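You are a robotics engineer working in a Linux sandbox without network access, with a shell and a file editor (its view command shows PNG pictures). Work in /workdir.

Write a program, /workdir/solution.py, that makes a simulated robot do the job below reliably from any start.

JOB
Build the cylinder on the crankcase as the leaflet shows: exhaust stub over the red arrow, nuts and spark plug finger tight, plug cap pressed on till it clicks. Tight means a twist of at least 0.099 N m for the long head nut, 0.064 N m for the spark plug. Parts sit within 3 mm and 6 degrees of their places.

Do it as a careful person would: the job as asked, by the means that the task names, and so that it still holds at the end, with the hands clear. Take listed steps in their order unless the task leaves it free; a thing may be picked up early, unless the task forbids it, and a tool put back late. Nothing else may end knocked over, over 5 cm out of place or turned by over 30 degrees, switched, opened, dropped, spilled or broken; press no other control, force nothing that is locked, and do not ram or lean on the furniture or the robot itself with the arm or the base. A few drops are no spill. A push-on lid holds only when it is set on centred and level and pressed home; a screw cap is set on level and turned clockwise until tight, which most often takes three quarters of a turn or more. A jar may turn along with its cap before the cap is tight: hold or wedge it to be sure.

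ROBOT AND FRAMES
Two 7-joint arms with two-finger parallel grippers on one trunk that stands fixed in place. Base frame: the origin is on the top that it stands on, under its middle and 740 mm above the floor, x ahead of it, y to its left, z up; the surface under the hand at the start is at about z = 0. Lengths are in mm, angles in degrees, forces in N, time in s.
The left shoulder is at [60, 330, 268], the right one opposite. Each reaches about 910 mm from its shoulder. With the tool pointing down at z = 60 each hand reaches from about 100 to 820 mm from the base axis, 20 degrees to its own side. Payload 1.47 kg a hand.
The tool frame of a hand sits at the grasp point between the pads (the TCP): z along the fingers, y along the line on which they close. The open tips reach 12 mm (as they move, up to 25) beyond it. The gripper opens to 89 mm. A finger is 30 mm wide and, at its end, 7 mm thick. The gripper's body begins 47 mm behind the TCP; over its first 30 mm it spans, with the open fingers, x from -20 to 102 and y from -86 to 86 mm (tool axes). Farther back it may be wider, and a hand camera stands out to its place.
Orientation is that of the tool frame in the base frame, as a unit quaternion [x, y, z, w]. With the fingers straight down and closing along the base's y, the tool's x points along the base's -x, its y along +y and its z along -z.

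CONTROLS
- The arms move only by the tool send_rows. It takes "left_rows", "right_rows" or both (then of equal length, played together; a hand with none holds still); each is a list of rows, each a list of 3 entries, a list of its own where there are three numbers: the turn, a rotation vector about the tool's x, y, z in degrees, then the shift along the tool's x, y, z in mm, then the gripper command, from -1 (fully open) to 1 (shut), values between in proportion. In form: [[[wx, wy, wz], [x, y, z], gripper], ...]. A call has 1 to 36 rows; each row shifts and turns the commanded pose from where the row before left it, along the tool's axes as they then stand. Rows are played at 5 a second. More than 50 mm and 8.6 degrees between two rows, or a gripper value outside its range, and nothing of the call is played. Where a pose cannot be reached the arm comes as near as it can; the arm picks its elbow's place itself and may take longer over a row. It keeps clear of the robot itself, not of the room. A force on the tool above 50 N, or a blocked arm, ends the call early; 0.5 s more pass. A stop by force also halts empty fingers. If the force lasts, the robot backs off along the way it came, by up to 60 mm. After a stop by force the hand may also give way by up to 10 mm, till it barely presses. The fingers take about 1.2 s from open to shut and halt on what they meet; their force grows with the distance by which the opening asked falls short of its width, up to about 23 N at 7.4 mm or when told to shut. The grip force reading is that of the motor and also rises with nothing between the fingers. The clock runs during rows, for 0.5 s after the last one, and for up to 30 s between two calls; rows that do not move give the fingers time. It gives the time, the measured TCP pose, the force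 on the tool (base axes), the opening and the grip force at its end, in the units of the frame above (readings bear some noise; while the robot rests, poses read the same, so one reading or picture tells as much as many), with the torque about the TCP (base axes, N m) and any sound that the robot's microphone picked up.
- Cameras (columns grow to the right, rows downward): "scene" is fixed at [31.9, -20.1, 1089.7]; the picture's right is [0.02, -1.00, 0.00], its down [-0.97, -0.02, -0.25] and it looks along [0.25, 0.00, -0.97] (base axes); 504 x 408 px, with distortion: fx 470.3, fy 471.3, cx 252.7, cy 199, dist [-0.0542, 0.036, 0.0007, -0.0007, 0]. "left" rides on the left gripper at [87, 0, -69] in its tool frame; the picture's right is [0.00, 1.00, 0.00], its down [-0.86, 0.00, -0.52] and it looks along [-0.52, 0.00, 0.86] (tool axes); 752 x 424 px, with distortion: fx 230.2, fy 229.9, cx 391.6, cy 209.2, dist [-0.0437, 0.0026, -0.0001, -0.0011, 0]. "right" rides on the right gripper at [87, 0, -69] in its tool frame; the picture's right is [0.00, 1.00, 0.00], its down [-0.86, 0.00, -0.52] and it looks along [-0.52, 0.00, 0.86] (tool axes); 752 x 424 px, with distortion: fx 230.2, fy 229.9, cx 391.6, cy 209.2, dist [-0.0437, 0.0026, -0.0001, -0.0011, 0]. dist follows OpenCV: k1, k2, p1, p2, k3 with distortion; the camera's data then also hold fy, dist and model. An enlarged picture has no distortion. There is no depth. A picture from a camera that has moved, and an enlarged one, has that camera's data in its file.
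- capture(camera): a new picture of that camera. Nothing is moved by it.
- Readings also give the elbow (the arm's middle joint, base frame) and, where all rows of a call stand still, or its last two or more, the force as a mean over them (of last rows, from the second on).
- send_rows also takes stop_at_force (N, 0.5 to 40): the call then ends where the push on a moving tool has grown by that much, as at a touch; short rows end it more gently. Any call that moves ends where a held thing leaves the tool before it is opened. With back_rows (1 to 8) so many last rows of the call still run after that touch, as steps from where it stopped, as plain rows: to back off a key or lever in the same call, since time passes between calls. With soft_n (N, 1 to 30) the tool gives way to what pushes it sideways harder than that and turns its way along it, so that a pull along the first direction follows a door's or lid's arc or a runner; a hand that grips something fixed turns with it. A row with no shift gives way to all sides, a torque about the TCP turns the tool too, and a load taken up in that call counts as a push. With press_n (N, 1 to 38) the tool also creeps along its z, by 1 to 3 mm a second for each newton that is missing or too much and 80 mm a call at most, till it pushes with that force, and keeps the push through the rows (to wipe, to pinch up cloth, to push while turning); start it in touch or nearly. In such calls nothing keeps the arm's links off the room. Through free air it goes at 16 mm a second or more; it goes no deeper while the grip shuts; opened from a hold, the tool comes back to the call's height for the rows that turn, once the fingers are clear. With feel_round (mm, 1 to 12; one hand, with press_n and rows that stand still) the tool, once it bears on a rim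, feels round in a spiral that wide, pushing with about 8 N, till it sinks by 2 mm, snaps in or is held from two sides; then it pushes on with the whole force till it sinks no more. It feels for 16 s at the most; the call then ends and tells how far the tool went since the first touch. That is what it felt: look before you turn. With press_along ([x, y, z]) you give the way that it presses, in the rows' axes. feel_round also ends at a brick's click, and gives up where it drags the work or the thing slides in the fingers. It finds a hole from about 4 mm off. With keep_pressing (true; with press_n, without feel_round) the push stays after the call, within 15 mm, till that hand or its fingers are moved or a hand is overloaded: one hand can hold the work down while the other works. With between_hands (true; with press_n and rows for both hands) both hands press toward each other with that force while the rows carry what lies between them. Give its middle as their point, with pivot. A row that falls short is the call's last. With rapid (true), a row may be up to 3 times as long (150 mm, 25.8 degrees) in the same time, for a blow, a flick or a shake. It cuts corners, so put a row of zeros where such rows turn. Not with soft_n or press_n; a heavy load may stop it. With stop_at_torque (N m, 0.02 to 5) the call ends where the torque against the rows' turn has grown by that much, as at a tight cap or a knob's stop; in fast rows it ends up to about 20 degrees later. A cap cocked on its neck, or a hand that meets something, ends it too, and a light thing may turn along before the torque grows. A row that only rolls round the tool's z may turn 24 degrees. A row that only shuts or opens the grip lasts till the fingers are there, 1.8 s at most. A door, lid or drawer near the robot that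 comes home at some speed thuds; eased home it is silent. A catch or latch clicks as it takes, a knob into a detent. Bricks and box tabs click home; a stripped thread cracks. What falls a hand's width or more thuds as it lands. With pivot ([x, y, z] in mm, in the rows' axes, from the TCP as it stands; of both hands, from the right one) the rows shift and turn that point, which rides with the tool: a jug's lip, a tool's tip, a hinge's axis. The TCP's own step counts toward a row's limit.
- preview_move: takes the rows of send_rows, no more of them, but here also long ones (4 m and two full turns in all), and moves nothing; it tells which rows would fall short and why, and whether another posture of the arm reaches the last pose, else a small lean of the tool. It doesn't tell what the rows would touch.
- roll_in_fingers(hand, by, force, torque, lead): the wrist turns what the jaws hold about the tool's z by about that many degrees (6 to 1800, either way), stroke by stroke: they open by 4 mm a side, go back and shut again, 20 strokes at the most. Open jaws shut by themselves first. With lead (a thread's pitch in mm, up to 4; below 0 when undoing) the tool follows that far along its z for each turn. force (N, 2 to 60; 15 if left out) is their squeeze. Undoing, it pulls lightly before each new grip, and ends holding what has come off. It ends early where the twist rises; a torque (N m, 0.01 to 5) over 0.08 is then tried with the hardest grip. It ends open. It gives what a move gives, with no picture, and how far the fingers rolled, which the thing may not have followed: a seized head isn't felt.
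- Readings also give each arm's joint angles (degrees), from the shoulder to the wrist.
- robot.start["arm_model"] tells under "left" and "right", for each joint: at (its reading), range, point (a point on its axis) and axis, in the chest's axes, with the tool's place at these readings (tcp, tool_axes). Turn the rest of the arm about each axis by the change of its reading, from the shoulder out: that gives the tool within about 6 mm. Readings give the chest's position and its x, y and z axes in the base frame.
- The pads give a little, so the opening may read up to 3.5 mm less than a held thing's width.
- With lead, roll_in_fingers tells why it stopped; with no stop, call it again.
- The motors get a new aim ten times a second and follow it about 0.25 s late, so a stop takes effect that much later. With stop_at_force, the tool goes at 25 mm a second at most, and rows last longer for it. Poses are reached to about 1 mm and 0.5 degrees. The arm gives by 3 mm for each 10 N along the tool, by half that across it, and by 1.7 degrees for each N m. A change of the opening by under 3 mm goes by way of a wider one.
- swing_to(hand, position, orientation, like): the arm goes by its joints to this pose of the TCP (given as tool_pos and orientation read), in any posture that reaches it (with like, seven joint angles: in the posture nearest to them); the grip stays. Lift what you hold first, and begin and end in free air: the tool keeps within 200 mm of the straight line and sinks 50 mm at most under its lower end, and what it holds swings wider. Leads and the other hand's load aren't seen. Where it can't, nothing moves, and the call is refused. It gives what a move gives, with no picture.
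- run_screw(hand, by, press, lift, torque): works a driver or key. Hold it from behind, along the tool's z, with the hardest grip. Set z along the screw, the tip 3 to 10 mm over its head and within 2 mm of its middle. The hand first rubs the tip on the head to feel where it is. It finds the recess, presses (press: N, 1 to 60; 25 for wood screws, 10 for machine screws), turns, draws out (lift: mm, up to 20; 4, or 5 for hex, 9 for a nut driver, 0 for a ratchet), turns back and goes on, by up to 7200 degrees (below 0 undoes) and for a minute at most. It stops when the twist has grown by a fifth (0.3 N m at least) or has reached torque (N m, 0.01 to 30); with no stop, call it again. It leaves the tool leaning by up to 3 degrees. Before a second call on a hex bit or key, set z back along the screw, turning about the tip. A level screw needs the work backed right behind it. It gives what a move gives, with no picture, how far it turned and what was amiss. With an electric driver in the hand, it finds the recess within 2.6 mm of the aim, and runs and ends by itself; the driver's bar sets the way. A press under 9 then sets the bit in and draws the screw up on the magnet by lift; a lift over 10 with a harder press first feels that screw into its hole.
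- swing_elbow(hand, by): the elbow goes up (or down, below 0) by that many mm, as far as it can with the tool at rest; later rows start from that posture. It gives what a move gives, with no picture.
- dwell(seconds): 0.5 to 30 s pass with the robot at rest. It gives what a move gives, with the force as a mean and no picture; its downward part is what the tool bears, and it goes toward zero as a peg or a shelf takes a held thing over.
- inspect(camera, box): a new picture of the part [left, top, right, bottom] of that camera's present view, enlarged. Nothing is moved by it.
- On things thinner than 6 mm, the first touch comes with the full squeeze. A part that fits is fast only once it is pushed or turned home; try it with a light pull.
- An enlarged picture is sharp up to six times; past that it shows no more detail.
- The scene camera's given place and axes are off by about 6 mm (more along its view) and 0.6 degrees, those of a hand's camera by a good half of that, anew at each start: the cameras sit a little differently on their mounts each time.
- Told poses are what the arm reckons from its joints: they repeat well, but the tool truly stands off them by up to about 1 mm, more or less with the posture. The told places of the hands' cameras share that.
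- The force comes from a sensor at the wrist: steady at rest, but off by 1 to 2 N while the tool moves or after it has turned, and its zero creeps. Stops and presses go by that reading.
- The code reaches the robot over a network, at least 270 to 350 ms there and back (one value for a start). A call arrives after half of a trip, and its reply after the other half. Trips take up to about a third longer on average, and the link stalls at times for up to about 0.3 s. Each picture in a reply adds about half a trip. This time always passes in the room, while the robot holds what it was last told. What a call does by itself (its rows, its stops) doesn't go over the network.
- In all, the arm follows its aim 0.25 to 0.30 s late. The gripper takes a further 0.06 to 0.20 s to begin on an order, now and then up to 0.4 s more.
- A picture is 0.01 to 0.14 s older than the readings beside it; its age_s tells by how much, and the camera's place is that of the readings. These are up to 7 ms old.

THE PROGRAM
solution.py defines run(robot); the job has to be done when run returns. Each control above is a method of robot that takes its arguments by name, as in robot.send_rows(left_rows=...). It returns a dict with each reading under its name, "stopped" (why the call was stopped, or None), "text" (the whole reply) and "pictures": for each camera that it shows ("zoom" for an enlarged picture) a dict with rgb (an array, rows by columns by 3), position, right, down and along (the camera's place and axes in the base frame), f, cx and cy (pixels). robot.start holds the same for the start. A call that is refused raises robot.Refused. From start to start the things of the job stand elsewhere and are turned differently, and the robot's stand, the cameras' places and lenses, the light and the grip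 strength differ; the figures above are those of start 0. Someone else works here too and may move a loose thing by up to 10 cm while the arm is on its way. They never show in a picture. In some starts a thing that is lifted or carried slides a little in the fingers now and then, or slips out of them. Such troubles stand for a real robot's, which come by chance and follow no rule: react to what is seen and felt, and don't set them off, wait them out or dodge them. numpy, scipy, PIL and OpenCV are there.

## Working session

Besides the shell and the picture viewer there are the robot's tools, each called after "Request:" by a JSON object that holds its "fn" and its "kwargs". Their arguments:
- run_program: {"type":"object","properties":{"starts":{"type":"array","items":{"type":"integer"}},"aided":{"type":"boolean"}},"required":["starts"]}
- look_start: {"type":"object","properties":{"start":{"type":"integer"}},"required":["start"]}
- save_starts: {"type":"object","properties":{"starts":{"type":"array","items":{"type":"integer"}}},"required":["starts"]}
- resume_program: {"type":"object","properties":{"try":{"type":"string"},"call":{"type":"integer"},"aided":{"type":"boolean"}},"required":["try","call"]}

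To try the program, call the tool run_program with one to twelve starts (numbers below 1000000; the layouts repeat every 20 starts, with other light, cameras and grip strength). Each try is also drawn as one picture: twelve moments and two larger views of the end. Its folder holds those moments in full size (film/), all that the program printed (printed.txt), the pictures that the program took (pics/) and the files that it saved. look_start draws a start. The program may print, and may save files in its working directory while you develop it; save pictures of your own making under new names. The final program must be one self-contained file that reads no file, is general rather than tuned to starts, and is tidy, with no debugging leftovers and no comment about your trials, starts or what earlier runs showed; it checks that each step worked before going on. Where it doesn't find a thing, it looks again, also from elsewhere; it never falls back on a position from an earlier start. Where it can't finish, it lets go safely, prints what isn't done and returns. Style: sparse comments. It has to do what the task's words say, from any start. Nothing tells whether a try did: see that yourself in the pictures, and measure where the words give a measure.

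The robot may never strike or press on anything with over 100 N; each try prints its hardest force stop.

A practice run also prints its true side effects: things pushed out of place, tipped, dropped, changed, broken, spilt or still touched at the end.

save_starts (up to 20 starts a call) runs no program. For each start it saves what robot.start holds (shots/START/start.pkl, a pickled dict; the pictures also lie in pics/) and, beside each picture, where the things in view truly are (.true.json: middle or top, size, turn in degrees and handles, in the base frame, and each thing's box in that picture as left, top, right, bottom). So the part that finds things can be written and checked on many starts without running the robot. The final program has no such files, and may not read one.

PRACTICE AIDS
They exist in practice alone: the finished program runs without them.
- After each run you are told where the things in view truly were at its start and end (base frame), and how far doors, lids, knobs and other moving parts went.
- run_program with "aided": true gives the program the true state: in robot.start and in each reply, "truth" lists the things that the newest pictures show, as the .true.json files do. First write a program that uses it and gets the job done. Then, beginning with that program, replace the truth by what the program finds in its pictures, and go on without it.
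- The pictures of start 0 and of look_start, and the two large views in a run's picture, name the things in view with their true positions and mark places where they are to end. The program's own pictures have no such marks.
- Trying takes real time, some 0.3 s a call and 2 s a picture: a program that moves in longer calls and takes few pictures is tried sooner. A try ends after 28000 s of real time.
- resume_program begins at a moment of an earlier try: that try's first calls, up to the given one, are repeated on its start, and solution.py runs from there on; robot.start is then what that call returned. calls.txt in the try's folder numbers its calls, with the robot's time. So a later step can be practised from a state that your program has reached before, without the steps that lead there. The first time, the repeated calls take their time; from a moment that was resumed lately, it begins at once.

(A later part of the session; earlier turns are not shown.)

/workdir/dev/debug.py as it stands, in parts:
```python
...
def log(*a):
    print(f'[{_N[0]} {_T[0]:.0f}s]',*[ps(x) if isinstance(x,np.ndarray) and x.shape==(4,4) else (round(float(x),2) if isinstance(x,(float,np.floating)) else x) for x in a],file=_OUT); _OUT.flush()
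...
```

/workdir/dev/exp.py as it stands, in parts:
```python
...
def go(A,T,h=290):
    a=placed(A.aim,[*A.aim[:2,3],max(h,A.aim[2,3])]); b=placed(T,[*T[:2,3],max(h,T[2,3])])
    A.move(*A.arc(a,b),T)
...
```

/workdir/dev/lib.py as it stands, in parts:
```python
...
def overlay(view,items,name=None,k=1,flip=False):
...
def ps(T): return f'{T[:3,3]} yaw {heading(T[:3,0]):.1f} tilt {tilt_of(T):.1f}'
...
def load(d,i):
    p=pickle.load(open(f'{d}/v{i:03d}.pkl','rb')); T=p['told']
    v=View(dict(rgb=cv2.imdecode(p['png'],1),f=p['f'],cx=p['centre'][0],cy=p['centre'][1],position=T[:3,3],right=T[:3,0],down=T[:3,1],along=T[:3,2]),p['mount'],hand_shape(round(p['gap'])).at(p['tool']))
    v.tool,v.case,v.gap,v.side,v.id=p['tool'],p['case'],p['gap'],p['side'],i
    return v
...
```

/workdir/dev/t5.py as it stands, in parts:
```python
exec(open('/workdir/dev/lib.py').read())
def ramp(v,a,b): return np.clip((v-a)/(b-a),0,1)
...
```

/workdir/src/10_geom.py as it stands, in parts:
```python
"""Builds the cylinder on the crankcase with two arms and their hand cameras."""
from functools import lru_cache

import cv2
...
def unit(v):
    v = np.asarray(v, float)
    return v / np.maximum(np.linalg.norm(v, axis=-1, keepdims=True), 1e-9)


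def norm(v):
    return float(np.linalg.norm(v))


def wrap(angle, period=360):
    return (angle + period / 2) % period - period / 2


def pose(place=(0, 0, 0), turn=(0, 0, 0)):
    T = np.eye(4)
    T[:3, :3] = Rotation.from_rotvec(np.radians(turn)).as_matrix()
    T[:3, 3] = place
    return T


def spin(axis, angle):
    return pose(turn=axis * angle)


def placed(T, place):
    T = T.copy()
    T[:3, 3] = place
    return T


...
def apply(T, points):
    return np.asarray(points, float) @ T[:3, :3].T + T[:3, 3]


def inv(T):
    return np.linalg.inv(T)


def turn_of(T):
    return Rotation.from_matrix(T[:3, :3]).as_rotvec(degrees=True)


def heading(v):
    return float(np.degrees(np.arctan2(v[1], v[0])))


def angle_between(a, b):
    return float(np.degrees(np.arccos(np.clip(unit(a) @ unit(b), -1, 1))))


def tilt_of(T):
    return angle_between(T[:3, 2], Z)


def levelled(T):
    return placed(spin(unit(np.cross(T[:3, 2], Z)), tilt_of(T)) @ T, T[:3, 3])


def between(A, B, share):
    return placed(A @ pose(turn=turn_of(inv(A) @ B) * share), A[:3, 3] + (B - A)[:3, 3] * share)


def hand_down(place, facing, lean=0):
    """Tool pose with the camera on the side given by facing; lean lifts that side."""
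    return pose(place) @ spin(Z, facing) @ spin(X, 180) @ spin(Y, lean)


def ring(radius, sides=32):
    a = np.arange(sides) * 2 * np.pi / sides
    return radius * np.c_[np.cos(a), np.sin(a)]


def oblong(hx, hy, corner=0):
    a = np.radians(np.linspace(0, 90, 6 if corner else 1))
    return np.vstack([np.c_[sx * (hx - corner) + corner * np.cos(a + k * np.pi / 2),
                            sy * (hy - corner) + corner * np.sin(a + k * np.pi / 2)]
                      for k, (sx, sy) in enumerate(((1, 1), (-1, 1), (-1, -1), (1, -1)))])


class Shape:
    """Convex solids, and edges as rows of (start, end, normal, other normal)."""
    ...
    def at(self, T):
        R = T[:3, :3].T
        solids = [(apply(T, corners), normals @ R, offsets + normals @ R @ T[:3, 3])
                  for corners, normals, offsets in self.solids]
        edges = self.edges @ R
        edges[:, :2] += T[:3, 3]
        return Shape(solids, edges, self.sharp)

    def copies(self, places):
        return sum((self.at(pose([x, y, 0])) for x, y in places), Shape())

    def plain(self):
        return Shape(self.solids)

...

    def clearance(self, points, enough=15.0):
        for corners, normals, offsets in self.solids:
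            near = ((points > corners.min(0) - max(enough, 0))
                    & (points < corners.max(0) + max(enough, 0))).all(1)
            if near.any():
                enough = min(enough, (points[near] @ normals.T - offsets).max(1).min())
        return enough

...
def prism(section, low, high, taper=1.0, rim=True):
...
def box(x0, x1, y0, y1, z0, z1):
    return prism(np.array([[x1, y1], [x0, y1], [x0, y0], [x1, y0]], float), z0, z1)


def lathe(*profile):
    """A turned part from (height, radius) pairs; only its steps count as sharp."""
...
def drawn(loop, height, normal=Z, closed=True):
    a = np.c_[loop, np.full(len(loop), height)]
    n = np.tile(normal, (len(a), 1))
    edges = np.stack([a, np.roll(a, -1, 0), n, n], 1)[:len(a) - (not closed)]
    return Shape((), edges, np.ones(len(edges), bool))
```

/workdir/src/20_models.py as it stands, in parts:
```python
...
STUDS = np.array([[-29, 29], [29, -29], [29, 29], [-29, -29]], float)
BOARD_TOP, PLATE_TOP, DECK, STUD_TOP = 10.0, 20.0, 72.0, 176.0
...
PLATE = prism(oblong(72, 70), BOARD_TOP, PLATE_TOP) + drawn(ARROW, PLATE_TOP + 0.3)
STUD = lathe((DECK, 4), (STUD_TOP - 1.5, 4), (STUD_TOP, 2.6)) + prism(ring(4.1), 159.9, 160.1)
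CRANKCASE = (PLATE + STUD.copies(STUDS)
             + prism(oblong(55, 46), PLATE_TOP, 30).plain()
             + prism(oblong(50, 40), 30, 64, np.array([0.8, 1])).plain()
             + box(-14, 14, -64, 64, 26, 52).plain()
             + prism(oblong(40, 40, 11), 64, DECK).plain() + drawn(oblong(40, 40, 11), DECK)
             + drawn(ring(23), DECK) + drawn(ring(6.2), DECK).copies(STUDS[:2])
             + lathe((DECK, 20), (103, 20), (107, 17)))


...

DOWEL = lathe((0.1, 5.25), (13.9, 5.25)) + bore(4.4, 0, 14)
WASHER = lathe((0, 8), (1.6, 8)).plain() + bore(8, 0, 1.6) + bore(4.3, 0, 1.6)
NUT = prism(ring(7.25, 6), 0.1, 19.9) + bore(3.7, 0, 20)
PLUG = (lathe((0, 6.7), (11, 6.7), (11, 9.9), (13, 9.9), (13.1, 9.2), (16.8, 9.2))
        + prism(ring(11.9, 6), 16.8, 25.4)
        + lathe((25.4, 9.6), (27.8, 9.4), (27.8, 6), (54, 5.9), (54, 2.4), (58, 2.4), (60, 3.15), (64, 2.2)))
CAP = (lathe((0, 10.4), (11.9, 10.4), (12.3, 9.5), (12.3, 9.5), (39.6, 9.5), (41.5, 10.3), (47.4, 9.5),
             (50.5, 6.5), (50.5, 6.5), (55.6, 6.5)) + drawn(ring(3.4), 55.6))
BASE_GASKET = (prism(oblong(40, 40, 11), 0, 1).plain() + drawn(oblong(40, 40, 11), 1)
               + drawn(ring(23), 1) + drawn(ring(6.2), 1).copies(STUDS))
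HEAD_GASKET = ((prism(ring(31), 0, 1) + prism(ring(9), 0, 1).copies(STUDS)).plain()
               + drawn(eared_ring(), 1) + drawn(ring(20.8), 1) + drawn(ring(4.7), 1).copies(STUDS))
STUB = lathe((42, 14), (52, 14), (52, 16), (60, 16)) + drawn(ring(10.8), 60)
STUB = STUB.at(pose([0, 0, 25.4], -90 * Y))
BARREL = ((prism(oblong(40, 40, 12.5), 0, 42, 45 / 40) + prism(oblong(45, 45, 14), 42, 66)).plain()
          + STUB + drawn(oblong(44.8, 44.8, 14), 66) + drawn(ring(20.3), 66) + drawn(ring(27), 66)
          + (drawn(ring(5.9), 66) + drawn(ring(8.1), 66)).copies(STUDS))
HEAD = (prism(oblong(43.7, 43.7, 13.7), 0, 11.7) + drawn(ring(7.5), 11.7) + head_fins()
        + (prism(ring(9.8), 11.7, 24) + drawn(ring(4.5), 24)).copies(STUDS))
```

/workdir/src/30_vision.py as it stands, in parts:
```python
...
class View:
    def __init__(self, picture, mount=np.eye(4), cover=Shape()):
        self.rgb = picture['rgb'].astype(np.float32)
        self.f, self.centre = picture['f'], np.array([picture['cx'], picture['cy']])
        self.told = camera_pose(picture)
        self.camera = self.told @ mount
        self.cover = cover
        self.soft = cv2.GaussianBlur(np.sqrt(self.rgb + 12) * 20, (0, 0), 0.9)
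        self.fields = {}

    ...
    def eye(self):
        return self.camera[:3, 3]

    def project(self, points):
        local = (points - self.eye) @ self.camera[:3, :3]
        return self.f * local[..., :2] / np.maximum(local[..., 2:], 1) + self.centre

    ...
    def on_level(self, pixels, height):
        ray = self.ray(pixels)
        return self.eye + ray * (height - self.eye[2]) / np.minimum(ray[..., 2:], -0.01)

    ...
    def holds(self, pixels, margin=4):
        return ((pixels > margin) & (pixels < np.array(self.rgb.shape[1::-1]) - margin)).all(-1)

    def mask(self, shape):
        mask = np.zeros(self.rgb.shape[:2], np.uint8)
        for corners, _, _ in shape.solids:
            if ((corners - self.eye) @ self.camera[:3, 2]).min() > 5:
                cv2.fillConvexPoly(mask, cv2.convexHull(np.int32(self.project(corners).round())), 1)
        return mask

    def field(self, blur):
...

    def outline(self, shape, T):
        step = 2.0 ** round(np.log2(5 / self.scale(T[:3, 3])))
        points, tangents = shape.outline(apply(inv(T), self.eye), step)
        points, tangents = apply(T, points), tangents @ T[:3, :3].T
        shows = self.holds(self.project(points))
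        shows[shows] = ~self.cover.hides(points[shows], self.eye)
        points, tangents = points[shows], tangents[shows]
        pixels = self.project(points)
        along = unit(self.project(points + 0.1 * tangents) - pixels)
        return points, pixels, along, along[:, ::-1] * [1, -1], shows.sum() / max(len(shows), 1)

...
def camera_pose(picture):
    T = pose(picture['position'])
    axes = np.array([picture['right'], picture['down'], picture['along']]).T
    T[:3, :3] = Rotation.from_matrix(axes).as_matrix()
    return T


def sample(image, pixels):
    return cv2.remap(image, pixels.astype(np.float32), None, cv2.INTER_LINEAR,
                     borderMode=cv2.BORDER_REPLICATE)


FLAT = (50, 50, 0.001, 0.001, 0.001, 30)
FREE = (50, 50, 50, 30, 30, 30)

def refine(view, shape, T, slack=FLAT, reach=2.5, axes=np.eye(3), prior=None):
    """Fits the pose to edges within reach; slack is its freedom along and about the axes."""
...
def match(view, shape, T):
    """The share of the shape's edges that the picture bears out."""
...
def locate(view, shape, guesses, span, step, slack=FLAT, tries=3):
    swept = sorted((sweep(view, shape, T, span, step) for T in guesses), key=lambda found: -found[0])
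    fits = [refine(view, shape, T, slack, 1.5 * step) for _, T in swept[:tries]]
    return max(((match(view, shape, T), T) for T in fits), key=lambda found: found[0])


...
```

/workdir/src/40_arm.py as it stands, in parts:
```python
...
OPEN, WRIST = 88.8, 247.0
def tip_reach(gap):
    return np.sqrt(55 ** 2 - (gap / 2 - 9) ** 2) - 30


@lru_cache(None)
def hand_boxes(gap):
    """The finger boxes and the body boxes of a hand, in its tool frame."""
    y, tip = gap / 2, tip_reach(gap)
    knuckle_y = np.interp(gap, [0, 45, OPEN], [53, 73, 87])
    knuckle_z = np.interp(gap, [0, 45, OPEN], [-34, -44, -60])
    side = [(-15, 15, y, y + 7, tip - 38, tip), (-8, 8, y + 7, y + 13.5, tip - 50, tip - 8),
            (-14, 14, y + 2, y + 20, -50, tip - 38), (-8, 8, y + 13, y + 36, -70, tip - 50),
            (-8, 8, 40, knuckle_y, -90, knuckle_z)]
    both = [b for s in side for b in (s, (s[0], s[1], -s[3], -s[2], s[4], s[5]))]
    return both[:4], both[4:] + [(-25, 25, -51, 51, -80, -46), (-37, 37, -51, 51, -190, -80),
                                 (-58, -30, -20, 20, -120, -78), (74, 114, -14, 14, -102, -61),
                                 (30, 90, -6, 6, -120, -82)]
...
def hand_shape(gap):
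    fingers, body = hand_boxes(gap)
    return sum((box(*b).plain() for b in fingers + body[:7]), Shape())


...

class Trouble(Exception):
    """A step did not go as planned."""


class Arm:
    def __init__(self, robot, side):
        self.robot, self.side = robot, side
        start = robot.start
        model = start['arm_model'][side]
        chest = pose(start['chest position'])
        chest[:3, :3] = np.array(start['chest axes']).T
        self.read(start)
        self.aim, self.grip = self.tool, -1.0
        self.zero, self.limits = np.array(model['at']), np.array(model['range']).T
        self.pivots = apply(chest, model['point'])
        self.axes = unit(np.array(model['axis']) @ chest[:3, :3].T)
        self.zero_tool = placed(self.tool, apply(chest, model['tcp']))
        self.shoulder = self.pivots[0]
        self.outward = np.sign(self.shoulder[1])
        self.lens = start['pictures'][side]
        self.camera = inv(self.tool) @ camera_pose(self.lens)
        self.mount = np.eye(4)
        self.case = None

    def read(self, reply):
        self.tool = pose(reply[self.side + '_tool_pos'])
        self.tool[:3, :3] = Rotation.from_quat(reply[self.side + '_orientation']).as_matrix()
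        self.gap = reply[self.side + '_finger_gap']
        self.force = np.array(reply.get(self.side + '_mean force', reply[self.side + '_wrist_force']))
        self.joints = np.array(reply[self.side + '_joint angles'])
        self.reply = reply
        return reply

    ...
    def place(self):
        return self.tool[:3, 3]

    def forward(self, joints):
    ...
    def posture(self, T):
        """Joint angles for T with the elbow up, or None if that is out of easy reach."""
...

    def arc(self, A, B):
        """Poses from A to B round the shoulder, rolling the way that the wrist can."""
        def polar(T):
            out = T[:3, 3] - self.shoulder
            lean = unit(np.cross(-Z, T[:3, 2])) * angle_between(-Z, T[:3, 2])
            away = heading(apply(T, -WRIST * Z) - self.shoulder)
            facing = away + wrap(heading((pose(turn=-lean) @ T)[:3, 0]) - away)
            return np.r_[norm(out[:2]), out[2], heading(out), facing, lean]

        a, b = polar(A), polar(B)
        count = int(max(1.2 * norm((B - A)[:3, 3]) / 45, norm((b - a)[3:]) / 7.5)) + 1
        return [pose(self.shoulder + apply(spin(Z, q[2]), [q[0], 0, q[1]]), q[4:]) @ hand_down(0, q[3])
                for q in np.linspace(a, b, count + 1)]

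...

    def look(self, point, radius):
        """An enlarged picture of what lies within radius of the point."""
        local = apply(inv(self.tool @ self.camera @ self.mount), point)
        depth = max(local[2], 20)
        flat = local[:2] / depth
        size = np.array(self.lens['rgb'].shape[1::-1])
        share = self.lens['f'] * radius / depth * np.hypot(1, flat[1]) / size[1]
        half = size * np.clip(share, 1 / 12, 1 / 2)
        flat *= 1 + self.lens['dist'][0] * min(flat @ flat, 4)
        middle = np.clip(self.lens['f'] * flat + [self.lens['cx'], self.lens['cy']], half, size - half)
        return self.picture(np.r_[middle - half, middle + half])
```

View /workdir/view/a.png

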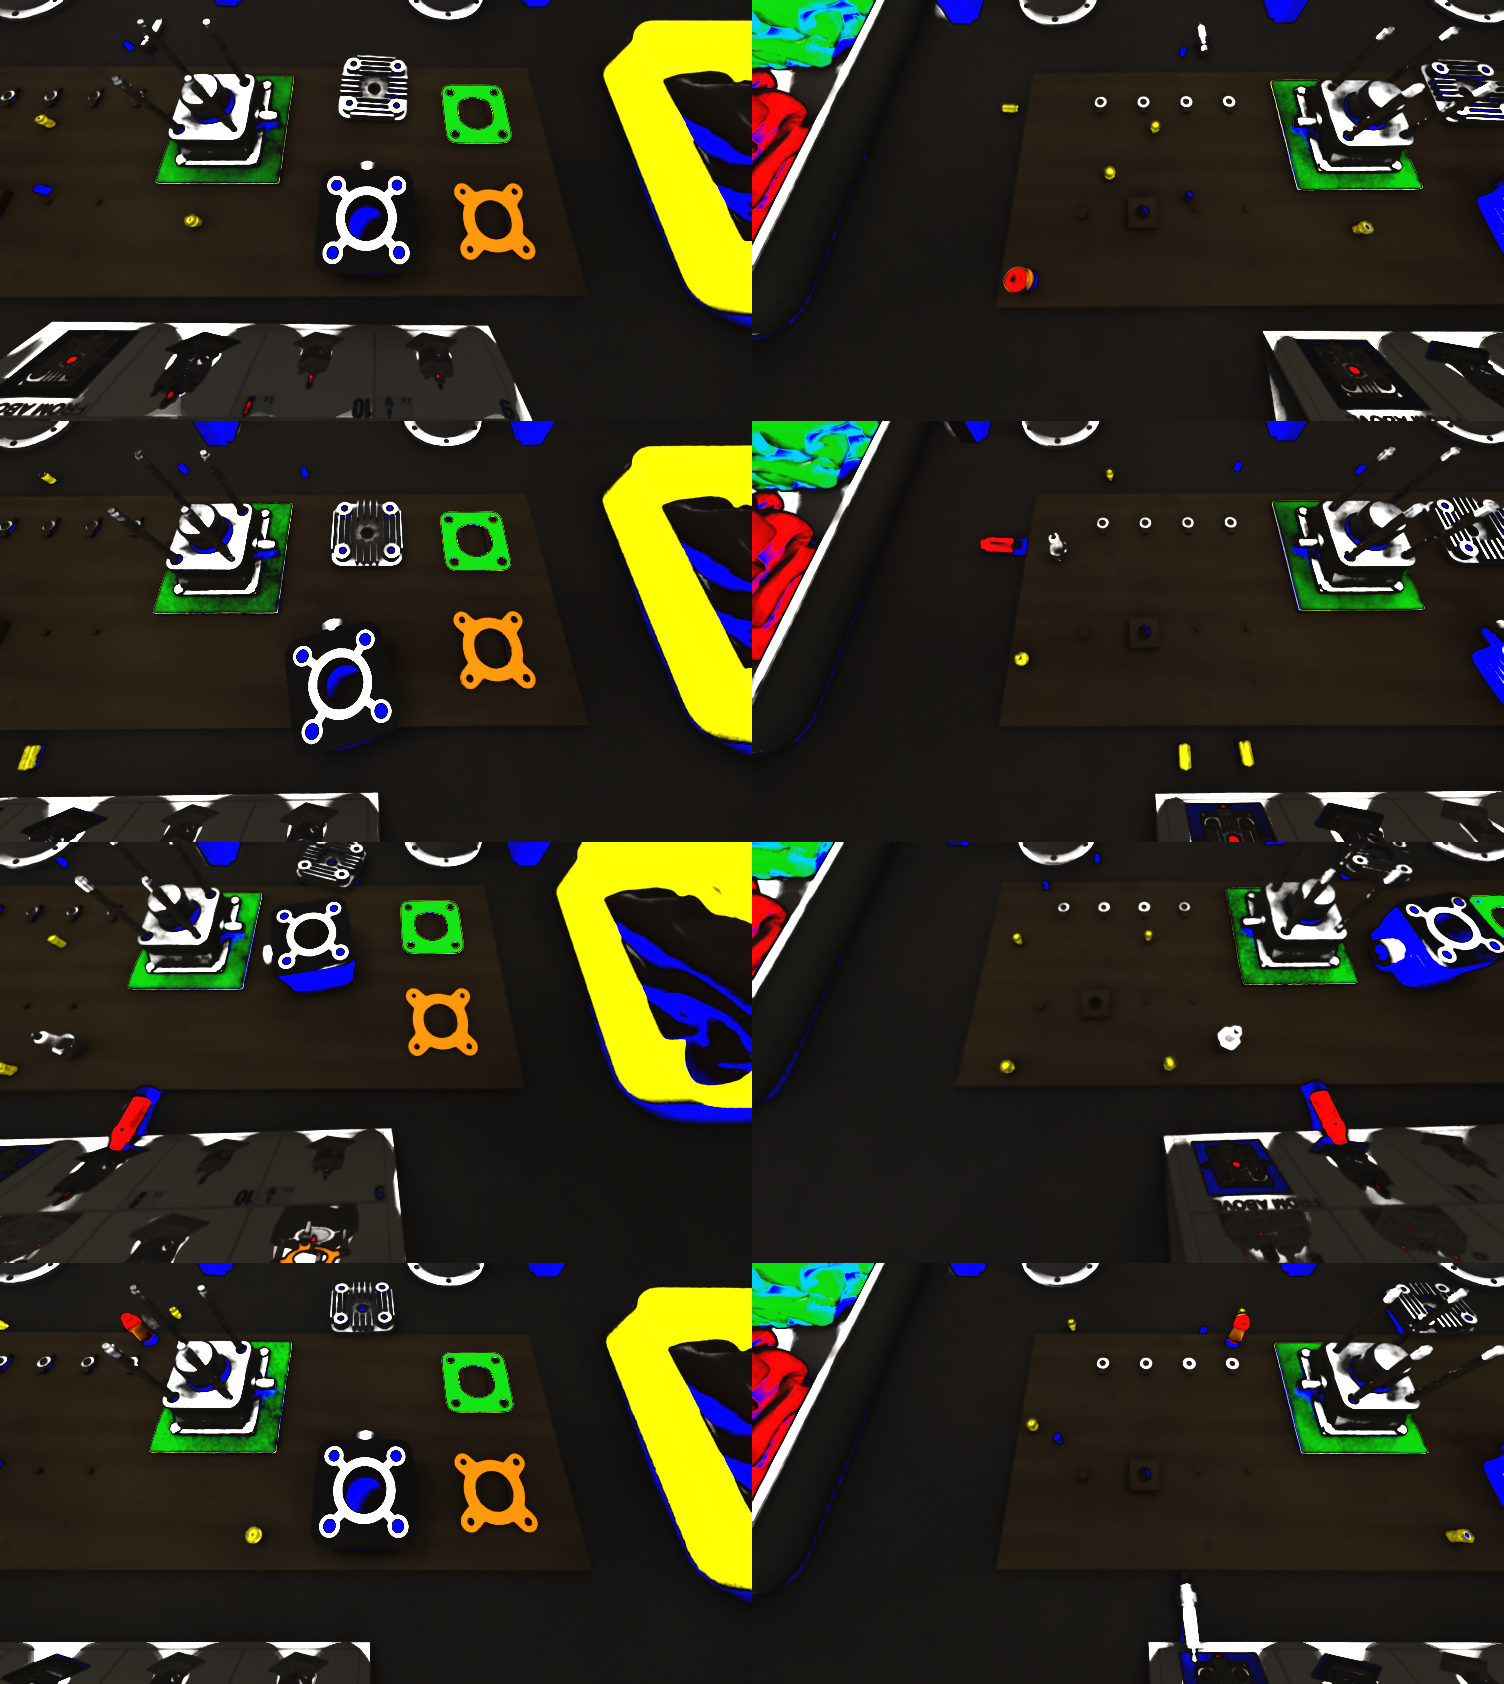

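```bash
cd /workdir && python3 - <<'E'
import re
s=open('src/10_geom.py').read()
s=s.replace('from functools import lru_cache\n','from collections import namedtuple\nfrom functools import cached_property, lru_cache\n')
s=s.replace('''def pose(place''','''def ramp(value, none, full):
    return np.clip((value - none) / (full - none), 0, 1)


def best_of(found):
    return max(found, key=lambda pair: pair[0])


def pose(place''',1)
s=s.replace('''def levelled(T):
    return placed(spin(unit(np.cross(T[:3, 2], Z)), tilt_of(T)) @ T, T[:3, 3])
''','''def pointed(T, axis=Z):
    """T, turned the shortest way until its z lies along the axis."""
    return placed(spin(unit(np.cross(T[:3, 2], axis)), angle_between(T[:3, 2], axis)) @ T, T[:3, 3])


def apart(A, B):
    return norm((A - B)[:3, 3]), norm(turn_of(inv(A) @ B))
''')
s=s.replace('''def hand_down(''','''def stepped(poses, step, turn):
    way = [poses[0]]
    for A, B in zip(poses, poses[1:]):
        count = int(max(np.divide(apart(A, B), (step, turn)))) + 1
        way += [between(A, B, (k + 1) / count) for k in range(count)]
    return way


def hand_down(''')
s=s.replace('''def oblong(''','''def lattice(*lines):
    return np.stack(np.meshgrid(*lines, indexing='ij'), -1).astype(float)


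def oblong(''')
i=s.index('    def clearance'); j=s.index('    def outline')
s=s[:i]+'''    @cached_property
    def bounds(self):
        return np.array([[corners.min(0), corners.max(0)] for corners, _, _ in self.solids]).reshape(-1, 2, 3)

    def clearance(self, points, enough=15.0):
        low, high = self.bounds[:, 0] - enough, self.bounds[:, 1] + enough
        for k in np.flatnonzero(((low < points.max(0)) & (high > points.min(0))).all(1)):
            near = points[((points > low[k]) & (points < high[k])).all(1)]
            if len(near):
                _, normals, offsets = self.solids[k]
                enough = min(enough, (near @ normals.T - offsets).max(1).min())
        return enough

    def tops(self, places):
        tops = np.zeros(len(places))
        for top, (_, normals, offsets) in zip(self.bounds[:, 1, 2], self.solids):
            inside = (np.c_[places, np.full(len(places), top - 0.01)] @ normals.T <= offsets).all(1)
            tops[inside] = np.maximum(tops[inside], top)
        return tops

'''+s[j:]
open('src/10_geom.py','w').write(s)

s=open('src/20_models.py').read()
s=s.replace('''CRANKCASE = (PLATE + STUD.copies(STUDS)
             + prism(oblong(55, 46), PLATE_TOP, 30).plain()
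             + prism(oblong(50, 40), 30, 64, np.array([0.8, 1])).plain()
             + box(-14, 14, -64, 64, 26, 52).plain()
             + prism(oblong(40, 40, 11), 64, DECK).plain() + drawn(oblong(40, 40, 11), DECK)
             + drawn(ring(23), DECK) + drawn(ring(6.2), DECK).copies(STUDS[:2])
             + lathe((DECK, 20), (103, 20), (107, 17)))
''','''CASTING = (STUD.copies(STUDS)
           + prism(oblong(55, 46), PLATE_TOP, 30).plain()
           + prism(oblong(50, 40), 30, 64, np.array([0.8, 1])).plain()
           + box(-14, 14, -64, 64, 26, 52).plain()
           + prism(oblong(40, 40, 11), 64, DECK).plain() + drawn(oblong(40, 40, 11), DECK)
           + drawn(ring(23), DECK) + drawn(ring(6.2), DECK).copies(STUDS[:2])
           + lathe((DECK, 20), (103, 20), (107, 17)))
CRANKCASE = PLATE + CASTING
BOARD = (box(-88, 180, -390, 390, 0, BOARD_TOP)
         + box(-15, 15, -3.8, 3.8, 0, 17).copies([(-40, -130 - 55 * k) for k in range(4)])
         + box(-32, 32, -2.5, 2.5, 0, 17).copies(lattice([-17, 110], [288, 322]).reshape(-1, 2)))
HOLDERS = (box(81, 111, -261, -231, 0, 23) + prism(ring(3.5, 8), 0, 16).copies([(95, -133), (95, -187)])
           + prism(ring(6, 8), 0, 21).copies([(95, -310)]))
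LEAFLET = prism(np.array([[-2.0, 0], [200, 0], [149, 265], [-2, 5]]), -210, 210).at(spin(X, 90))
TABLE = box(-300, 1000, -1000, 1000, -100, 0)
ROBOT = (box(-40, 76, -29, 29, 78, 104) + prism(ring(53, 12), 0, 80) + box(-75, 10, -18, 18, 100, 900)
         + (prism(ring(68, 16), 0, 14) + prism(ring(54, 16), 0, 200)
            + prism(ring(145, 16), 200, 340)).copies([(60, 330), (60, -330)]))
''')
s=s.replace('''BARREL = ((prism(oblong(40, 40, 12.5), 0, 42, 45 / 40) + prism(oblong(45, 45, 14), 42, 66)).plain()
          + STUB + drawn(oblong(44.8, 44.8, 14), 66) + drawn(ring(20.3), 66) + drawn(ring(27), 66)
          + (drawn(ring(5.9), 66) + drawn(ring(8.1), 66)).copies(STUDS))''','''FINS = ((prism(oblong(40, 40, 12.5), 0, 42, 45 / 40) + prism(oblong(45, 45, 14), 42, 66)).plain()
        + drawn(oblong(44.8, 44.8, 14), 66) + drawn(ring(20.3), 66) + drawn(ring(27), 66)
        + (drawn(ring(5.9), 66) + drawn(ring(8.1), 66)).copies(STUDS))
BARREL = FINS + STUB''')
s=s.replace('(0.1, 5.25), (13.9, 5.25)','(0.1, 5.2), (13.9, 5.2)').replace('ring(7.25, 6)','ring(7.2, 6)')
open('src/20_models.py','w').write(s)

s=open('src/30_vision.py').read()
s=s.replace('''    def __init__(self, picture, mount=np.eye(4), cover=Shape()):
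        self.rgb = picture['rgb'].astype(np.float32)
''','''    def __init__(self, picture, mount, cover, balance):
        self.rgb, self.balance = picture['rgb'].astype(np.float32), balance
''')
s=s.replace('''    def mask(self, shape):''','''    @cached_property
    def cues(self):
        r, g, b = cv2.GaussianBlur(np.float32(self.rgb * self.balance + 3), (0, 0), 0.8).transpose(2, 0, 1)
        around = cv2.medianBlur(np.uint8(b.clip(0, 255)), 61) + np.float32(1)
        return {'red': ramp(g / r, 0.6, 0.45) * ramp(b / g, 0.6, 0.75) * ramp(r, 25, 45),
                'copper': ramp(g / r, 0.68, 0.6) * ramp(b / g, 0.78, 0.68) * ramp(r, 60, 100),
                'brass': (ramp((b - 1.5 * g) / r, -0.755, -0.855) * ramp(g / r, 1.1, 1.0)
                          * ramp(b / g, 0.85, 0.7) * ramp(r, 25, 45)),
                'green': ramp(g / r, 1.1, 1.25) * ramp(g, 20, 35),
                'dark': ramp(np.maximum(r, g), 62, 40),
                'pale': ramp(b / r, 0.65, 0.8) * ramp(g / r, 1.25, 1.1) * ramp(b / around, 1.15, 1.5),
                'paper': b / 255}

    def mask(self, shape, margin=0):''')
s=s.replace('''        return mask
''','''        return cv2.dilate(mask, np.ones((2 * int(margin) + 1,) * 2, np.uint8)) > 0

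    def spots(self, cue, size, height, known):
        """Places at that height where a patch of the cue stands alone, the clearest first."""
        grid = lattice(np.arange(0, 680, 2), np.arange(-640, 640, 2), [height])[:, :, 0]
        pixels = self.project(grid)
        plan = sample(self.cues[cue] * ~self.mask(known + self.cover, 3), pixels) * self.holds(pixels)
        sigma = size / 6
        response = cv2.GaussianBlur(plan, (0, 0), sigma) - 1.8 * cv2.GaussianBlur(plan, (0, 0), 2.5 * sigma)
        window = np.ones((2 * int(2 * sigma) + 1,) * 2)
        peaks = (response == cv2.dilate(response, window)) & (response > 0.015)
        return grid[peaks][np.argsort(-response[peaks])]
''')
s=s.replace('''def sample(image''','''def white_balance(rgb):
    r, g, b = rgb.transpose(2, 0, 1)
    wood = (b < 0.75 * r) & (b > 0.45 * g) & (g > 0.65 * r) & (g < r)
    return np.array([150, 118, 78]) / np.median(rgb[wood], 0) if wood.any() else np.ones(3)


def sample(image''')
s=s.replace('''FREE = (50''','''UPRIGHT = (50, 50, 50, 0.001, 0.001, 30)
FREE = (50''')
s=s.replace('''    return max(((match(view, shape, T), T) for T in fits), key=lambda found: found[0])
''','''    return best_of((match(view, shape, T), T) for T in fits)


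def crossing(views, points):
    """Where the views' lines of sight to their points meet."""
    rays = [unit(point - view.eye) for view, point in zip(views, points)]
    across = [np.eye(3) - np.outer(ray, ray) for ray in rays]
    return np.linalg.solve(sum(across), sum(A @ view.eye for A, view in zip(across, views)))


def find_leaflet(views, case):
    """The pose of the middle of the leaflet's lower edge, from its pale margin."""
    slope = np.array([0.5, 0, 0.866])
    rim = [(y * Y, slope) for y in range(-200, 201, 10)]
    rim += [(side * 210 * Y + up * slope, -side * Y) for side in (1, -1) for up in range(4, 50, 5)]
    inside, outside = (np.array([7 * Z + point + way * inward for point, inward in rim]) for way in (3, -4))

    def contrast(T):
        total = 0
        for view in views:
            pixels = view.project(apply(T, [inside, outside]))
            paper, table = sample(view.cues['paper'], pixels)
            total += np.clip(paper - table, -0.2, 0.2) @ view.holds(pixels).all(0)
        return total

    T = pose(case[:3, 3] + 230 * X)
    for lines in ((range(-110, 120, 4), [0], range(-12, 13, 2)), ([0], range(-250, 251, 4), [0]),
                  (range(-4, 5, 2), range(-6, 7, 3), np.arange(-1.5, 2, 0.5))):
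        tries = [T @ pose([x, y, 0], Z * yaw) for x, y, yaw in lattice(*lines).reshape(-1, 3)]
        T = max(tries, key=contrast)
    return T
''')
open('src/30_vision.py','w').write(s)

s=open('src/40_arm.py').read()
i=s.index('@lru_cache(None)\ndef hand_points'); j=s.index('class Trouble')
s=s[:i]+'''@lru_cache(None)
def hand_points(gap, step=4):
    def skin(limits, spacing):
        low, high = np.array(limits[::2]), np.array(limits[1::2])
        grid = lattice(*(np.linspace(a, b, int((b - a) / spacing) + 2) for a, b in zip(low, high)))
        return grid[((grid == low) | (grid == high)).any(-1)]

    fingers, body = hand_boxes(gap)
    return np.vstack([skin(b, step) for b in fingers]), np.vstack([skin(b, step + 8) for b in body])


'''+s[j:]
s=s.replace('''        self.mount = np.eye(4)
        self.case = None
''','''        self.mount, self.balance = np.eye(4), np.ones(3)
        self.case = self.load = None
        self.lookout = hand_down([390, self.outward * 210, 400], 0)
        self.parking = hand_down([290, self.outward * 550, 400], self.outward * 20)
''')
s=s.replace("        self.reply = reply\n","        self.reply = reply\n")
i=s.index('    def arc(self')
s=s[:i]+'''    def limbs(self, joints):
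        """Points along the middle of the forearm and the wrist."""
        T, pivots, _ = self.forward(joints)
        knots = [pivots[3], pivots[5], apply(T, -WRIST * Z), apply(T, -190 * Z)]
        return np.vstack([np.linspace(a, b, 6) for a, b in zip(knots, knots[1:])])

    def polar(self, T):
        """Radius, height and bearing about the shoulder; the wrist's bearing, its roll and its lean."""
        out = T[:3, 3] - self.shoulder
        upright = pointed(T, -Z)
        away = heading(apply(T, -WRIST * Z) - self.shoulder)
        return np.r_[norm(out[:2]), out[2], heading(out), away, wrap(heading(upright[:3, 0]) - away),
                     turn_of(T @ inv(upright))]

    def roll(self, T):
        return self.polar(T)[4]

    def arc(self, A, B):
        """Poses from A to B round the shoulder, rolling the way that the wrist can."""
        a, b = self.polar(A), self.polar(B)
        turn = np.hypot((b - a)[3:5].sum(), norm((b - a)[5:]))
        length = np.hypot(norm((b - a)[:2]), max(a[0], b[0]) * np.radians(b[2] - a[2]))
        return [pose(self.shoulder + apply(spin(Z, q[2]), [q[0], 0, q[1]]), q[5:]) @ hand_down(0, q[3] + q[4])
                for q in np.linspace(a, b, int(max(length / 44, turn / 8.2)) + 2)]

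    def rows(self, poses, step=45):
        way = stepped([self.aim, *poses], step, 8.4)
        changes = [inv(A) @ B for A, B in zip(way, way[1:])]
        return [self.row(turn_of(change), change[:3, 3]) for change in changes]

    def row(self, turn=(0, 0, 0), shift=(0, 0, 0)):
        return [[float(v) for v in turn], [float(v) for v in shift], self.grip]

    def send(self, rows, **options):
        """Plays the rows; tells whether they ran to their end."""
        for k in range(0, len(rows), 36):
            reply = self.read(self.robot.send_rows(**{self.side + '_rows': rows[k:k + 36]}, **options))
            for turn, shift, _ in rows[k:k + 36]:
                self.aim = self.aim @ pose(shift, turn)
            distance, angle = apart(self.aim, self.tool)
            if reply['stopped'] or 'press_n' in options or distance > 6 or angle > 3:
                self.aim = self.tool
                return False
        return True

    def move(self, *poses, step=45):
        if not self.send(self.rows(poses + poses[-1:], step)):
            raise Trouble(f'the {self.side} arm did not get there ({self.reply["stopped"] or "out of reach"})')

    def feel(self, *poses, force):
        """Moves gently; tells whether it got there without a touch."""
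        return self.send(self.rows(poses, 4.9), stop_at_force=force)

    def set_opening(self, gap):
        self.grip = float(np.clip(1 - 2 * gap / OPEN, -1, 1))

    def open_to(self, gap):
        self.set_opening(gap)
        self.send([self.row()] * 2)

    def swing(self, T):
        self.read(self.robot.swing_to(hand=self.side, position=T[:3, 3].tolist(),
                                      orientation=Rotation.from_matrix(T[:3, :3]).as_quat().tolist(),
                                      like=self.posture(T).tolist()))
        self.aim = self.tool

    def picture(self, frame=(140, 0, 640, 282)):
        zoom = self.robot.inspect(camera=self.side, box=[int(round(v)) for v in frame])['pictures']['zoom']
        self.tool = camera_pose(zoom) @ inv(self.camera)
        return View(zoom, self.mount, hand_shape(round(self.gap)).at(self.tool), self.balance)

'''+s[s.index('    def look(self'):]
open('src/40_arm.py','w').write(s)
E
cat > src/50_parts.py <<'E'


# The kinds of parts: how each looks, is held and goes on.

Grip = namedtuple('Grip', 'hand width opening cost use')
Pinch = namedtuple('Pinch', 'offset heights width openings turns')
Lying = namedtuple('Lying', 'height tilts station width')
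Fitting = namedtuple('Fitting', 'mouth through end force')


class Kind:
    """fitting gives the heights of the part's foot where it meets its guide, is on it and is let go."""

    def __init__(self, name, shape, cue, period, places, level, fitting, pinch, lying=None):
        self.name, self.shape, self.cue, self.period = name, shape, cue, period
        self.seats = [pose([x, y, level]) for x, y in places]
        self.fitting, self.pinch, self.lying = fitting, pinch, lying
        corners = shape.corners()
        self.height = round(corners[:, 2].max() + corners[:, 2].min(), 1)
        self.middle = Z * self.height / 2
        self.girth = np.linalg.norm(corners[:, :2], axis=1).max()
        self.radius = np.linalg.norm(corners - self.middle, axis=1).max()
        self.large = self.girth > 30
        self.reversible = self.height < 21
        section = cv2.approxPolyDP(cv2.convexHull(np.float32(corners[:, :2])), 0.5, True)[:, 0].astype(float)
        self.hull = prism(section, 0, self.height).plain()
        rim = np.vstack([np.linspace(a, b, int(norm(b - a) / 12) + 1, endpoint=False)
                         for a, b in zip(section, np.roll(section, -1, 0))])
        self.skin = np.vstack([np.c_[rim, np.full(len(rim), z)] for z in np.linspace(0, self.height, 4)])

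    def slack(self, slack):
        return slack if self.period else slack[:5] + (0.001,)

    def centred(self, T, centre):
        return placed(T, centre) @ pose(-self.middle)

    def attitudes(self):
        """The ways in which it may rest, as (turns, height of its middle)."""
        period = 90 if self.period == 360 else self.period
        yield [spin(Z, yaw) for yaw in np.arange(0, period or 1, 7.5 if self.large else 15)], self.height / 2
        if self.lying:
            yaws = range(0, 180, 15) if self.reversible else range(0, 360, 10)
            for tilt in self.lying.tilts:
                yield ([spin(Z, yaw) @ spin(X, tilt) for yaw in yaws],
                       self.lying.height + max(0, np.cos(np.radians(tilt))) * self.height / 3)

    def lies(self, T):
        return self.lying is not None and tilt_of(T) > 35

    def grips(self, T):
        """Ways to hold it at T: fit for its seat, to stand it up, or only to shift it."""
        return self.lying_grips(T) if self.lies(T) else self.standing_grips()

    def standing_grips(self):
        offset, heights, width, openings, turns = self.pinch
        for lean in (0, 20, -20, 35, -30, 45) if self.lying else (0,):
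            aside = np.sign(lean) * (15 - 12 * (1 - abs(lean) / 55))
            for turn, side, height, opening in lattice(turns, (90, -90) if offset else [0], heights,
                                                       openings).reshape(-1, 4):
                hand = (spin(Z, turn) @ hand_down([offset, 0, height], side, lean)
                        @ pose([aside, 0, -tip_reach(width)]))
                cost = 4 * heights.index(height) + 3 * openings.index(opening) + (40 + abs(lean) / 5) * bool(lean)
                yield Grip(hand, width, opening, cost, 'stand' if lean else 'fit')

    def lying_grips(self, T):
        width, centre = self.lying.width, apply(T, self.middle)
        for end, lean, depth, spare in lattice((1, -1), (0, -20, -25, -30, -35, 50, 60, 67), (7.5, 5.5, 4.3),
                                               (14, 7)).reshape(-1, 4):
            if lean and end < 0 and not self.reversible:
                continue
            axis, slope = end * T[:3, 2], np.tan(np.radians(abs(lean)))
            along = self.lying.station - self.height / 2 + depth * (1 / slope - slope) / 2 if lean else 0
            if not lean and not self.reversible:
                along = self.lying.station - self.height / 2
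            hand = (hand_down(centre + along * axis - depth * Z, heading(axis) + 180 * (lean > 0), lean)
                    @ pose([15 * np.sign(lean), 0, -tip_reach(width)]))
            cost = (7.5 - depth) * 2 + (14 - spare) / 2 + (lean > 0) * 5 + (0 if lean else 60)
            yield Grip(inv(T) @ hand, width, width + spare, cost, 'stand' if lean else 'shift')


class Part:
    def __init__(self, kind, T):
        self.kind, self.pose = kind, T

    @property
    def centre(self):
        return apply(self.pose, self.kind.middle)


MIDDLE, ROUND = [(0, 0)], range(0, 360, 15)
dowel = Kind('dowel', DOWEL, 'dark', 0, STUDS[:2], 65, Fitting(STUD_TOP, 160, 104, 6),
             Pinch(0, (4, 7), 10.8, (24, 17), ROUND), Lying(5.4, [90], 9, 10.8))
base_gasket = Kind('base gasket', BASE_GASKET, 'green', 90, MIDDLE, 72, Fitting(STUD_TOP, 150, 121, 3),
                   Pinch(0, (-4.5, -2, 0), 80, (OPEN,), range(0, 360, 90)))
barrel = Kind('barrel', BARREL, 'pale', 360, MIDDLE, 73, Fitting(STUD_TOP, 75.5, 71, 12),
              Pinch(30, (44,), 30, (42, 37), range(0, 360, 90)))
head_gasket = Kind('head gasket', HEAD_GASKET, 'copper', 90, MIDDLE, 139, Fitting(STUD_TOP, 155, 144, 3),
                   Pinch(0, (-4.5, -2, 0), 62, (74, 68), range(0, 360, 90)))
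head = Kind('head', HEAD, 'pale', 180, MIDDLE, 140, Fitting(STUD_TOP, 142.5, 138.5, 10),
            Pinch(29, (14.5,), 28, (38, 34), (0, 180)))
washer = Kind('washer', WASHER, 'pale', 0, STUDS, 164, Fitting(STUD_TOP, 172, 168.5, 3),
              Pinch(0, (-4, -2, 0), 16, (28, 22), ROUND))
nut = Kind('nut', NUT, 'brass', 60, STUDS, 165.6, Fitting(STUD_TOP, 174.7, 169, 7),
           Pinch(0, (6, 11), 12.8, (27, 20), range(0, 360, 60)), Lying(6.4, [90], 14, 14.4))
plug = Kind('spark plug', PLUG, 'pale', 60, MIDDLE, 141, Fitting(152, 150, 144, 7),
            Pinch(0, (32,), 12, (28, 20), ROUND), Lying(9, [99, 74], 24, 22.5))
cap = Kind('plug cap', CAP, 'red', 0, MIDDLE, 168.5, Fitting(205, 175, 166, 6),
           Pinch(0, (24,), 19.6, (35, 28), ROUND), Lying(10, [90, 68], 31, 19.6))
STEPS = dowel, base_gasket, barrel, head_gasket, head, washer, nut, plug, cap
E
cat > src/60_scene.py <<'E'


# What is known of the work place.

SURE, LIKELY = 0.72, 0.5


class Scene:
    def __init__(self, case):
        self.case = case
        self.ground = TABLE + (BOARD + PLATE).at(case).plain()
        self.engine = CASTING.at(case).plain()
        self.leaflet = Shape()
        self.parts, self.done = [], []

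    def missing(self, kind):
        return len(kind.seats) - self.done.count(kind) - len(self.loose(kind))

    def loose(self, kind):
        return [part for part in self.parts if part.kind is kind]

    def things(self, without=None):
        fixed = ROBOT.plain() + HOLDERS.at(self.case).plain() + self.engine + self.leaflet
        return sum((part.kind.hull.at(part.pose) for part in self.parts if part is not without), fixed)

    def add(self, kind, seat):
        self.done.append(kind)
        self.engine += kind.shape.at(self.case @ seat).plain()

    def levels(self, point, radius):
        line = np.arange(-radius, radius + 1, 3)
        return np.unique(self.ground.tops(point[:2] + lattice(line, line).reshape(-1, 2)))

    def free_spots(self, part):
        """Flat places with room round them, the best first."""
        things, spots = self.things(part), []
        for point in apply(self.case, lattice(range(-60, 160, 35), range(-360, 361, 30), [BOARD_TOP])).reshape(-1, 3):
            room = things.clearance(point[None] + 3 * Z, 120) - part.kind.radius
            if room > 12 and len(self.levels(point, part.kind.girth + 12)) == 1:
                spots.append((norm(point - part.centre) / 15 - min(room, 45), point))
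        chosen = []
        for _, point in sorted(spots, key=lambda spot: spot[0]):
            if all(norm(point - other) > 55 for other in chosen):
                chosen.append(point)
        return chosen[:10]

    def rested(self, view, kind, T):
        """Fits a standing part anew, on the surface that it most likely stands on."""
        free = refine(view, kind.shape, T, kind.slack(UPRIGHT if kind.lying else FREE), 1.5)
        centre = apply(free, kind.middle)
        distance = norm(centre - view.eye)
        if tilt_of(free) < (1 + distance / 200) * (1 if kind.large else 3):
            for level in sorted(self.levels(centre, kind.girth + 12), key=lambda z: abs(z - free[2, 3])):
                point = view.on_level(view.project(centre), level + kind.height / 2)
                near = abs(level - free[2, 3]) < 2 + 0.4 * distance / kind.radius
                if near and level in self.levels(point, kind.girth * 0.7):
                    return refine(view, kind.shape, kind.centred(pointed(free), point), kind.slack(FLAT), 1)
        return free

    def fitted(self, view, kind, guesses, span):
        step = 2.5 if span > 10 else 1.2
        shape = FINS if kind is barrel else kind.shape
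        slack = kind.slack(FREE if kind.large else FLAT) if tilt_of(guesses[0]) < 35 else FLAT
        _, T = locate(view, shape, guesses, span, step, slack)
        if kind is barrel and len(guesses) > 1:
            stub, T = best_of((match(view, FINS.plain() + STUB, T @ spin(Z, yaw)), T @ spin(Z, yaw))
                              for yaw in range(0, 360, 90))
            if stub < 0.4:
                return 0.0, T
        if kind.lies(T):
            T = refine(view, kind.shape, T, kind.slack((4, 4, 4, 8, 8, 8)), 2, T[:3, :3])
        else:
            T = self.rested(view, kind, T)
        return match(view, kind.shape, T) * colour_match(view, kind, T), T

    def recognise(self, view, kind, point, guess=None):
        """How well a part of this kind fits the picture near the point, and its pose."""
        best = (0.0, None) if guess is None else self.fitted(view, kind, [guess], 7)
        pixel = view.project(point)
        for turns, height in kind.attitudes():
            if best[0] < SURE:
                level = self.levels(view.on_level(pixel, 5 + height), 0)[0]
                centre = view.on_level(pixel, level + height)
                guesses = [kind.centred(turn, centre) for turn in turns]
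                best = best_of([best, self.fitted(view, kind, guesses, 5 + 0.4 * kind.radius)])
        return best

    def scan(self, wide, look):
        """Notes the missing parts that show in the wide view; look enlarges a place."""
        zooms = []
        for kind in base_gasket, head_gasket, barrel, head, cap, nut, washer, plug, dowel:
            if self.missing(kind) <= 0:
                continue
            size = 2 * kind.girth if kind.large else 1.5 * kind.girth + 0.2 * kind.height
            spots = wide.spots(kind.cue, size, BOARD_TOP + 0.7 * kind.height, self.things())
            spots = [point for point in spots if abs(point[1] - wide.eye[1]) < 0.68 * wide.eye[2]]
            for point in spots[:self.missing(kind) + 3]:
                if self.missing(kind) <= 0 or any(norm(point - part.centre) < 10 for part in self.parts):
                    continue
                view = next((view for view in zooms
                             if view.holds(view.project(point), (kind.radius + 8) * view.scale(point))), None)
                if view is None:
                    view = look(point, kind.radius + 25)
                    view.cover += self.engine
                    zooms.append(view)
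                score, T = self.recognise(view, kind, point)
                if score > LIKELY and self.things().clearance(apply(T, kind.middle)[None]) > 0:
                    self.parts.append(Part(kind, T))


def colour_match(view, kind, T):
    if kind.cue == 'pale':
        return 1.0
    shape, scale, open_view = kind.shape.at(T), view.scale(T[:3, 3]), ~view.mask(view.cover, 4)
    inside = view.mask(shape) & open_view
    around = view.mask(shape, 4 * scale) & ~view.mask(shape, scale) & open_view
    if not inside.any() or not around.any():
        return 0.0
    cue = view.cues[kind.cue]
    return float(ramp(cue[inside].mean() - cue[around].mean(), 0.05, 0.25))
E
python3 - <<'E'
s=open('/workdir/dev/lib.py').read()
s=s.replace("hand_shape(round(p['gap'])).at(p['tool']))","hand_shape(round(p['gap'])).at(p['tool']),p.get('balance',np.ones(3)))")
open('/workdir/dev/lib.py','w').write(s)
E
cat > dev/t6.py <<'E'
exec(open('/workdir/dev/lib.py').read())
MO=pickle.load(open('dev/mounts.pkl','rb')); ims=[]
for s in (7,9,16,17):
    L=pickle.load(open(f'runs/006_start{s}/log.pkl','rb')); sc=Scene(pose(L['C']))
    vs=[View(L['survey_'+a],MO[s,a],hand_shape(89).at(hand_down([380,y,340],0)),white_balance(L['survey_'+a]['rgb'].astype('f4'))) for a,y in(('left',220),('right',-220))]
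    t=time.time(); lf=find_leaflet(vs[:1],sc.case); lf2=find_leaflet(vs,sc.case); print(s,ps(lf),ps(lf2),time.time()-t,[(x['centre'],x['yaw']) for x in L['truth'] if 'leaf' in x['name']])
    sc.leaflet=LEAFLET.at(lf2).plain()
    for v in vs:
        t=time.time(); sc.scan(v,lambda p,r:v); print(time.time()-t)
    print([(k.name,sc.missing(k)) for k in STEPS if sc.missing(k)])
    ims+=[overlay(v,[(p.kind.shape,p.pose) for p in sc.parts]+[(LEAFLET,lf2),(BOARD+HOLDERS,sc.case)],flip=True) for v in vs]
grid(ims,2)
E
python3 dev/t6.py
```

```text
7 [502. 118.   0.] yaw -0.5 tilt 0.0 [502. 118.   0.] yaw -0.5 tilt 0.0 0.2519991397857666 []
3.4086620807647705
3.05362606048584
[('dowel', 1), ('washer', 4), ('nut', 1), ('spark plug', 1)]
9 [532.  10.   0.] yaw 0.5 tilt 0.0 [532.  10.   0.] yaw 0.5 tilt 0.0 0.1609814167022705 []
2.2577977180480957
1.98638916015625
[('dowel', 2), ('washer', 4), ('plug cap', 1)]
16 [470.71  27.05   0.  ] yaw 1.5 tilt 0.0 [468.78  24.98   0.  ] yaw 1.0 tilt 0.0 0.16811752319335938 []
6.268892288208008
4.819228887557983
[('dowel', 1), ('barrel', 1), ('head', 1), ('washer', 4), ('nut', 4), ('spark plug', 1)]
17 [532.   6.   0.] yaw 0.0 tilt 0.0 [534.   6.   0.] yaw 0.0 tilt 0.0 0.16797924041748047 []
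8.966866731643677
4.423351287841797
[('dowel', 2), ('washer', 4), ('nut', 1), ('spark plug', 1)]
```

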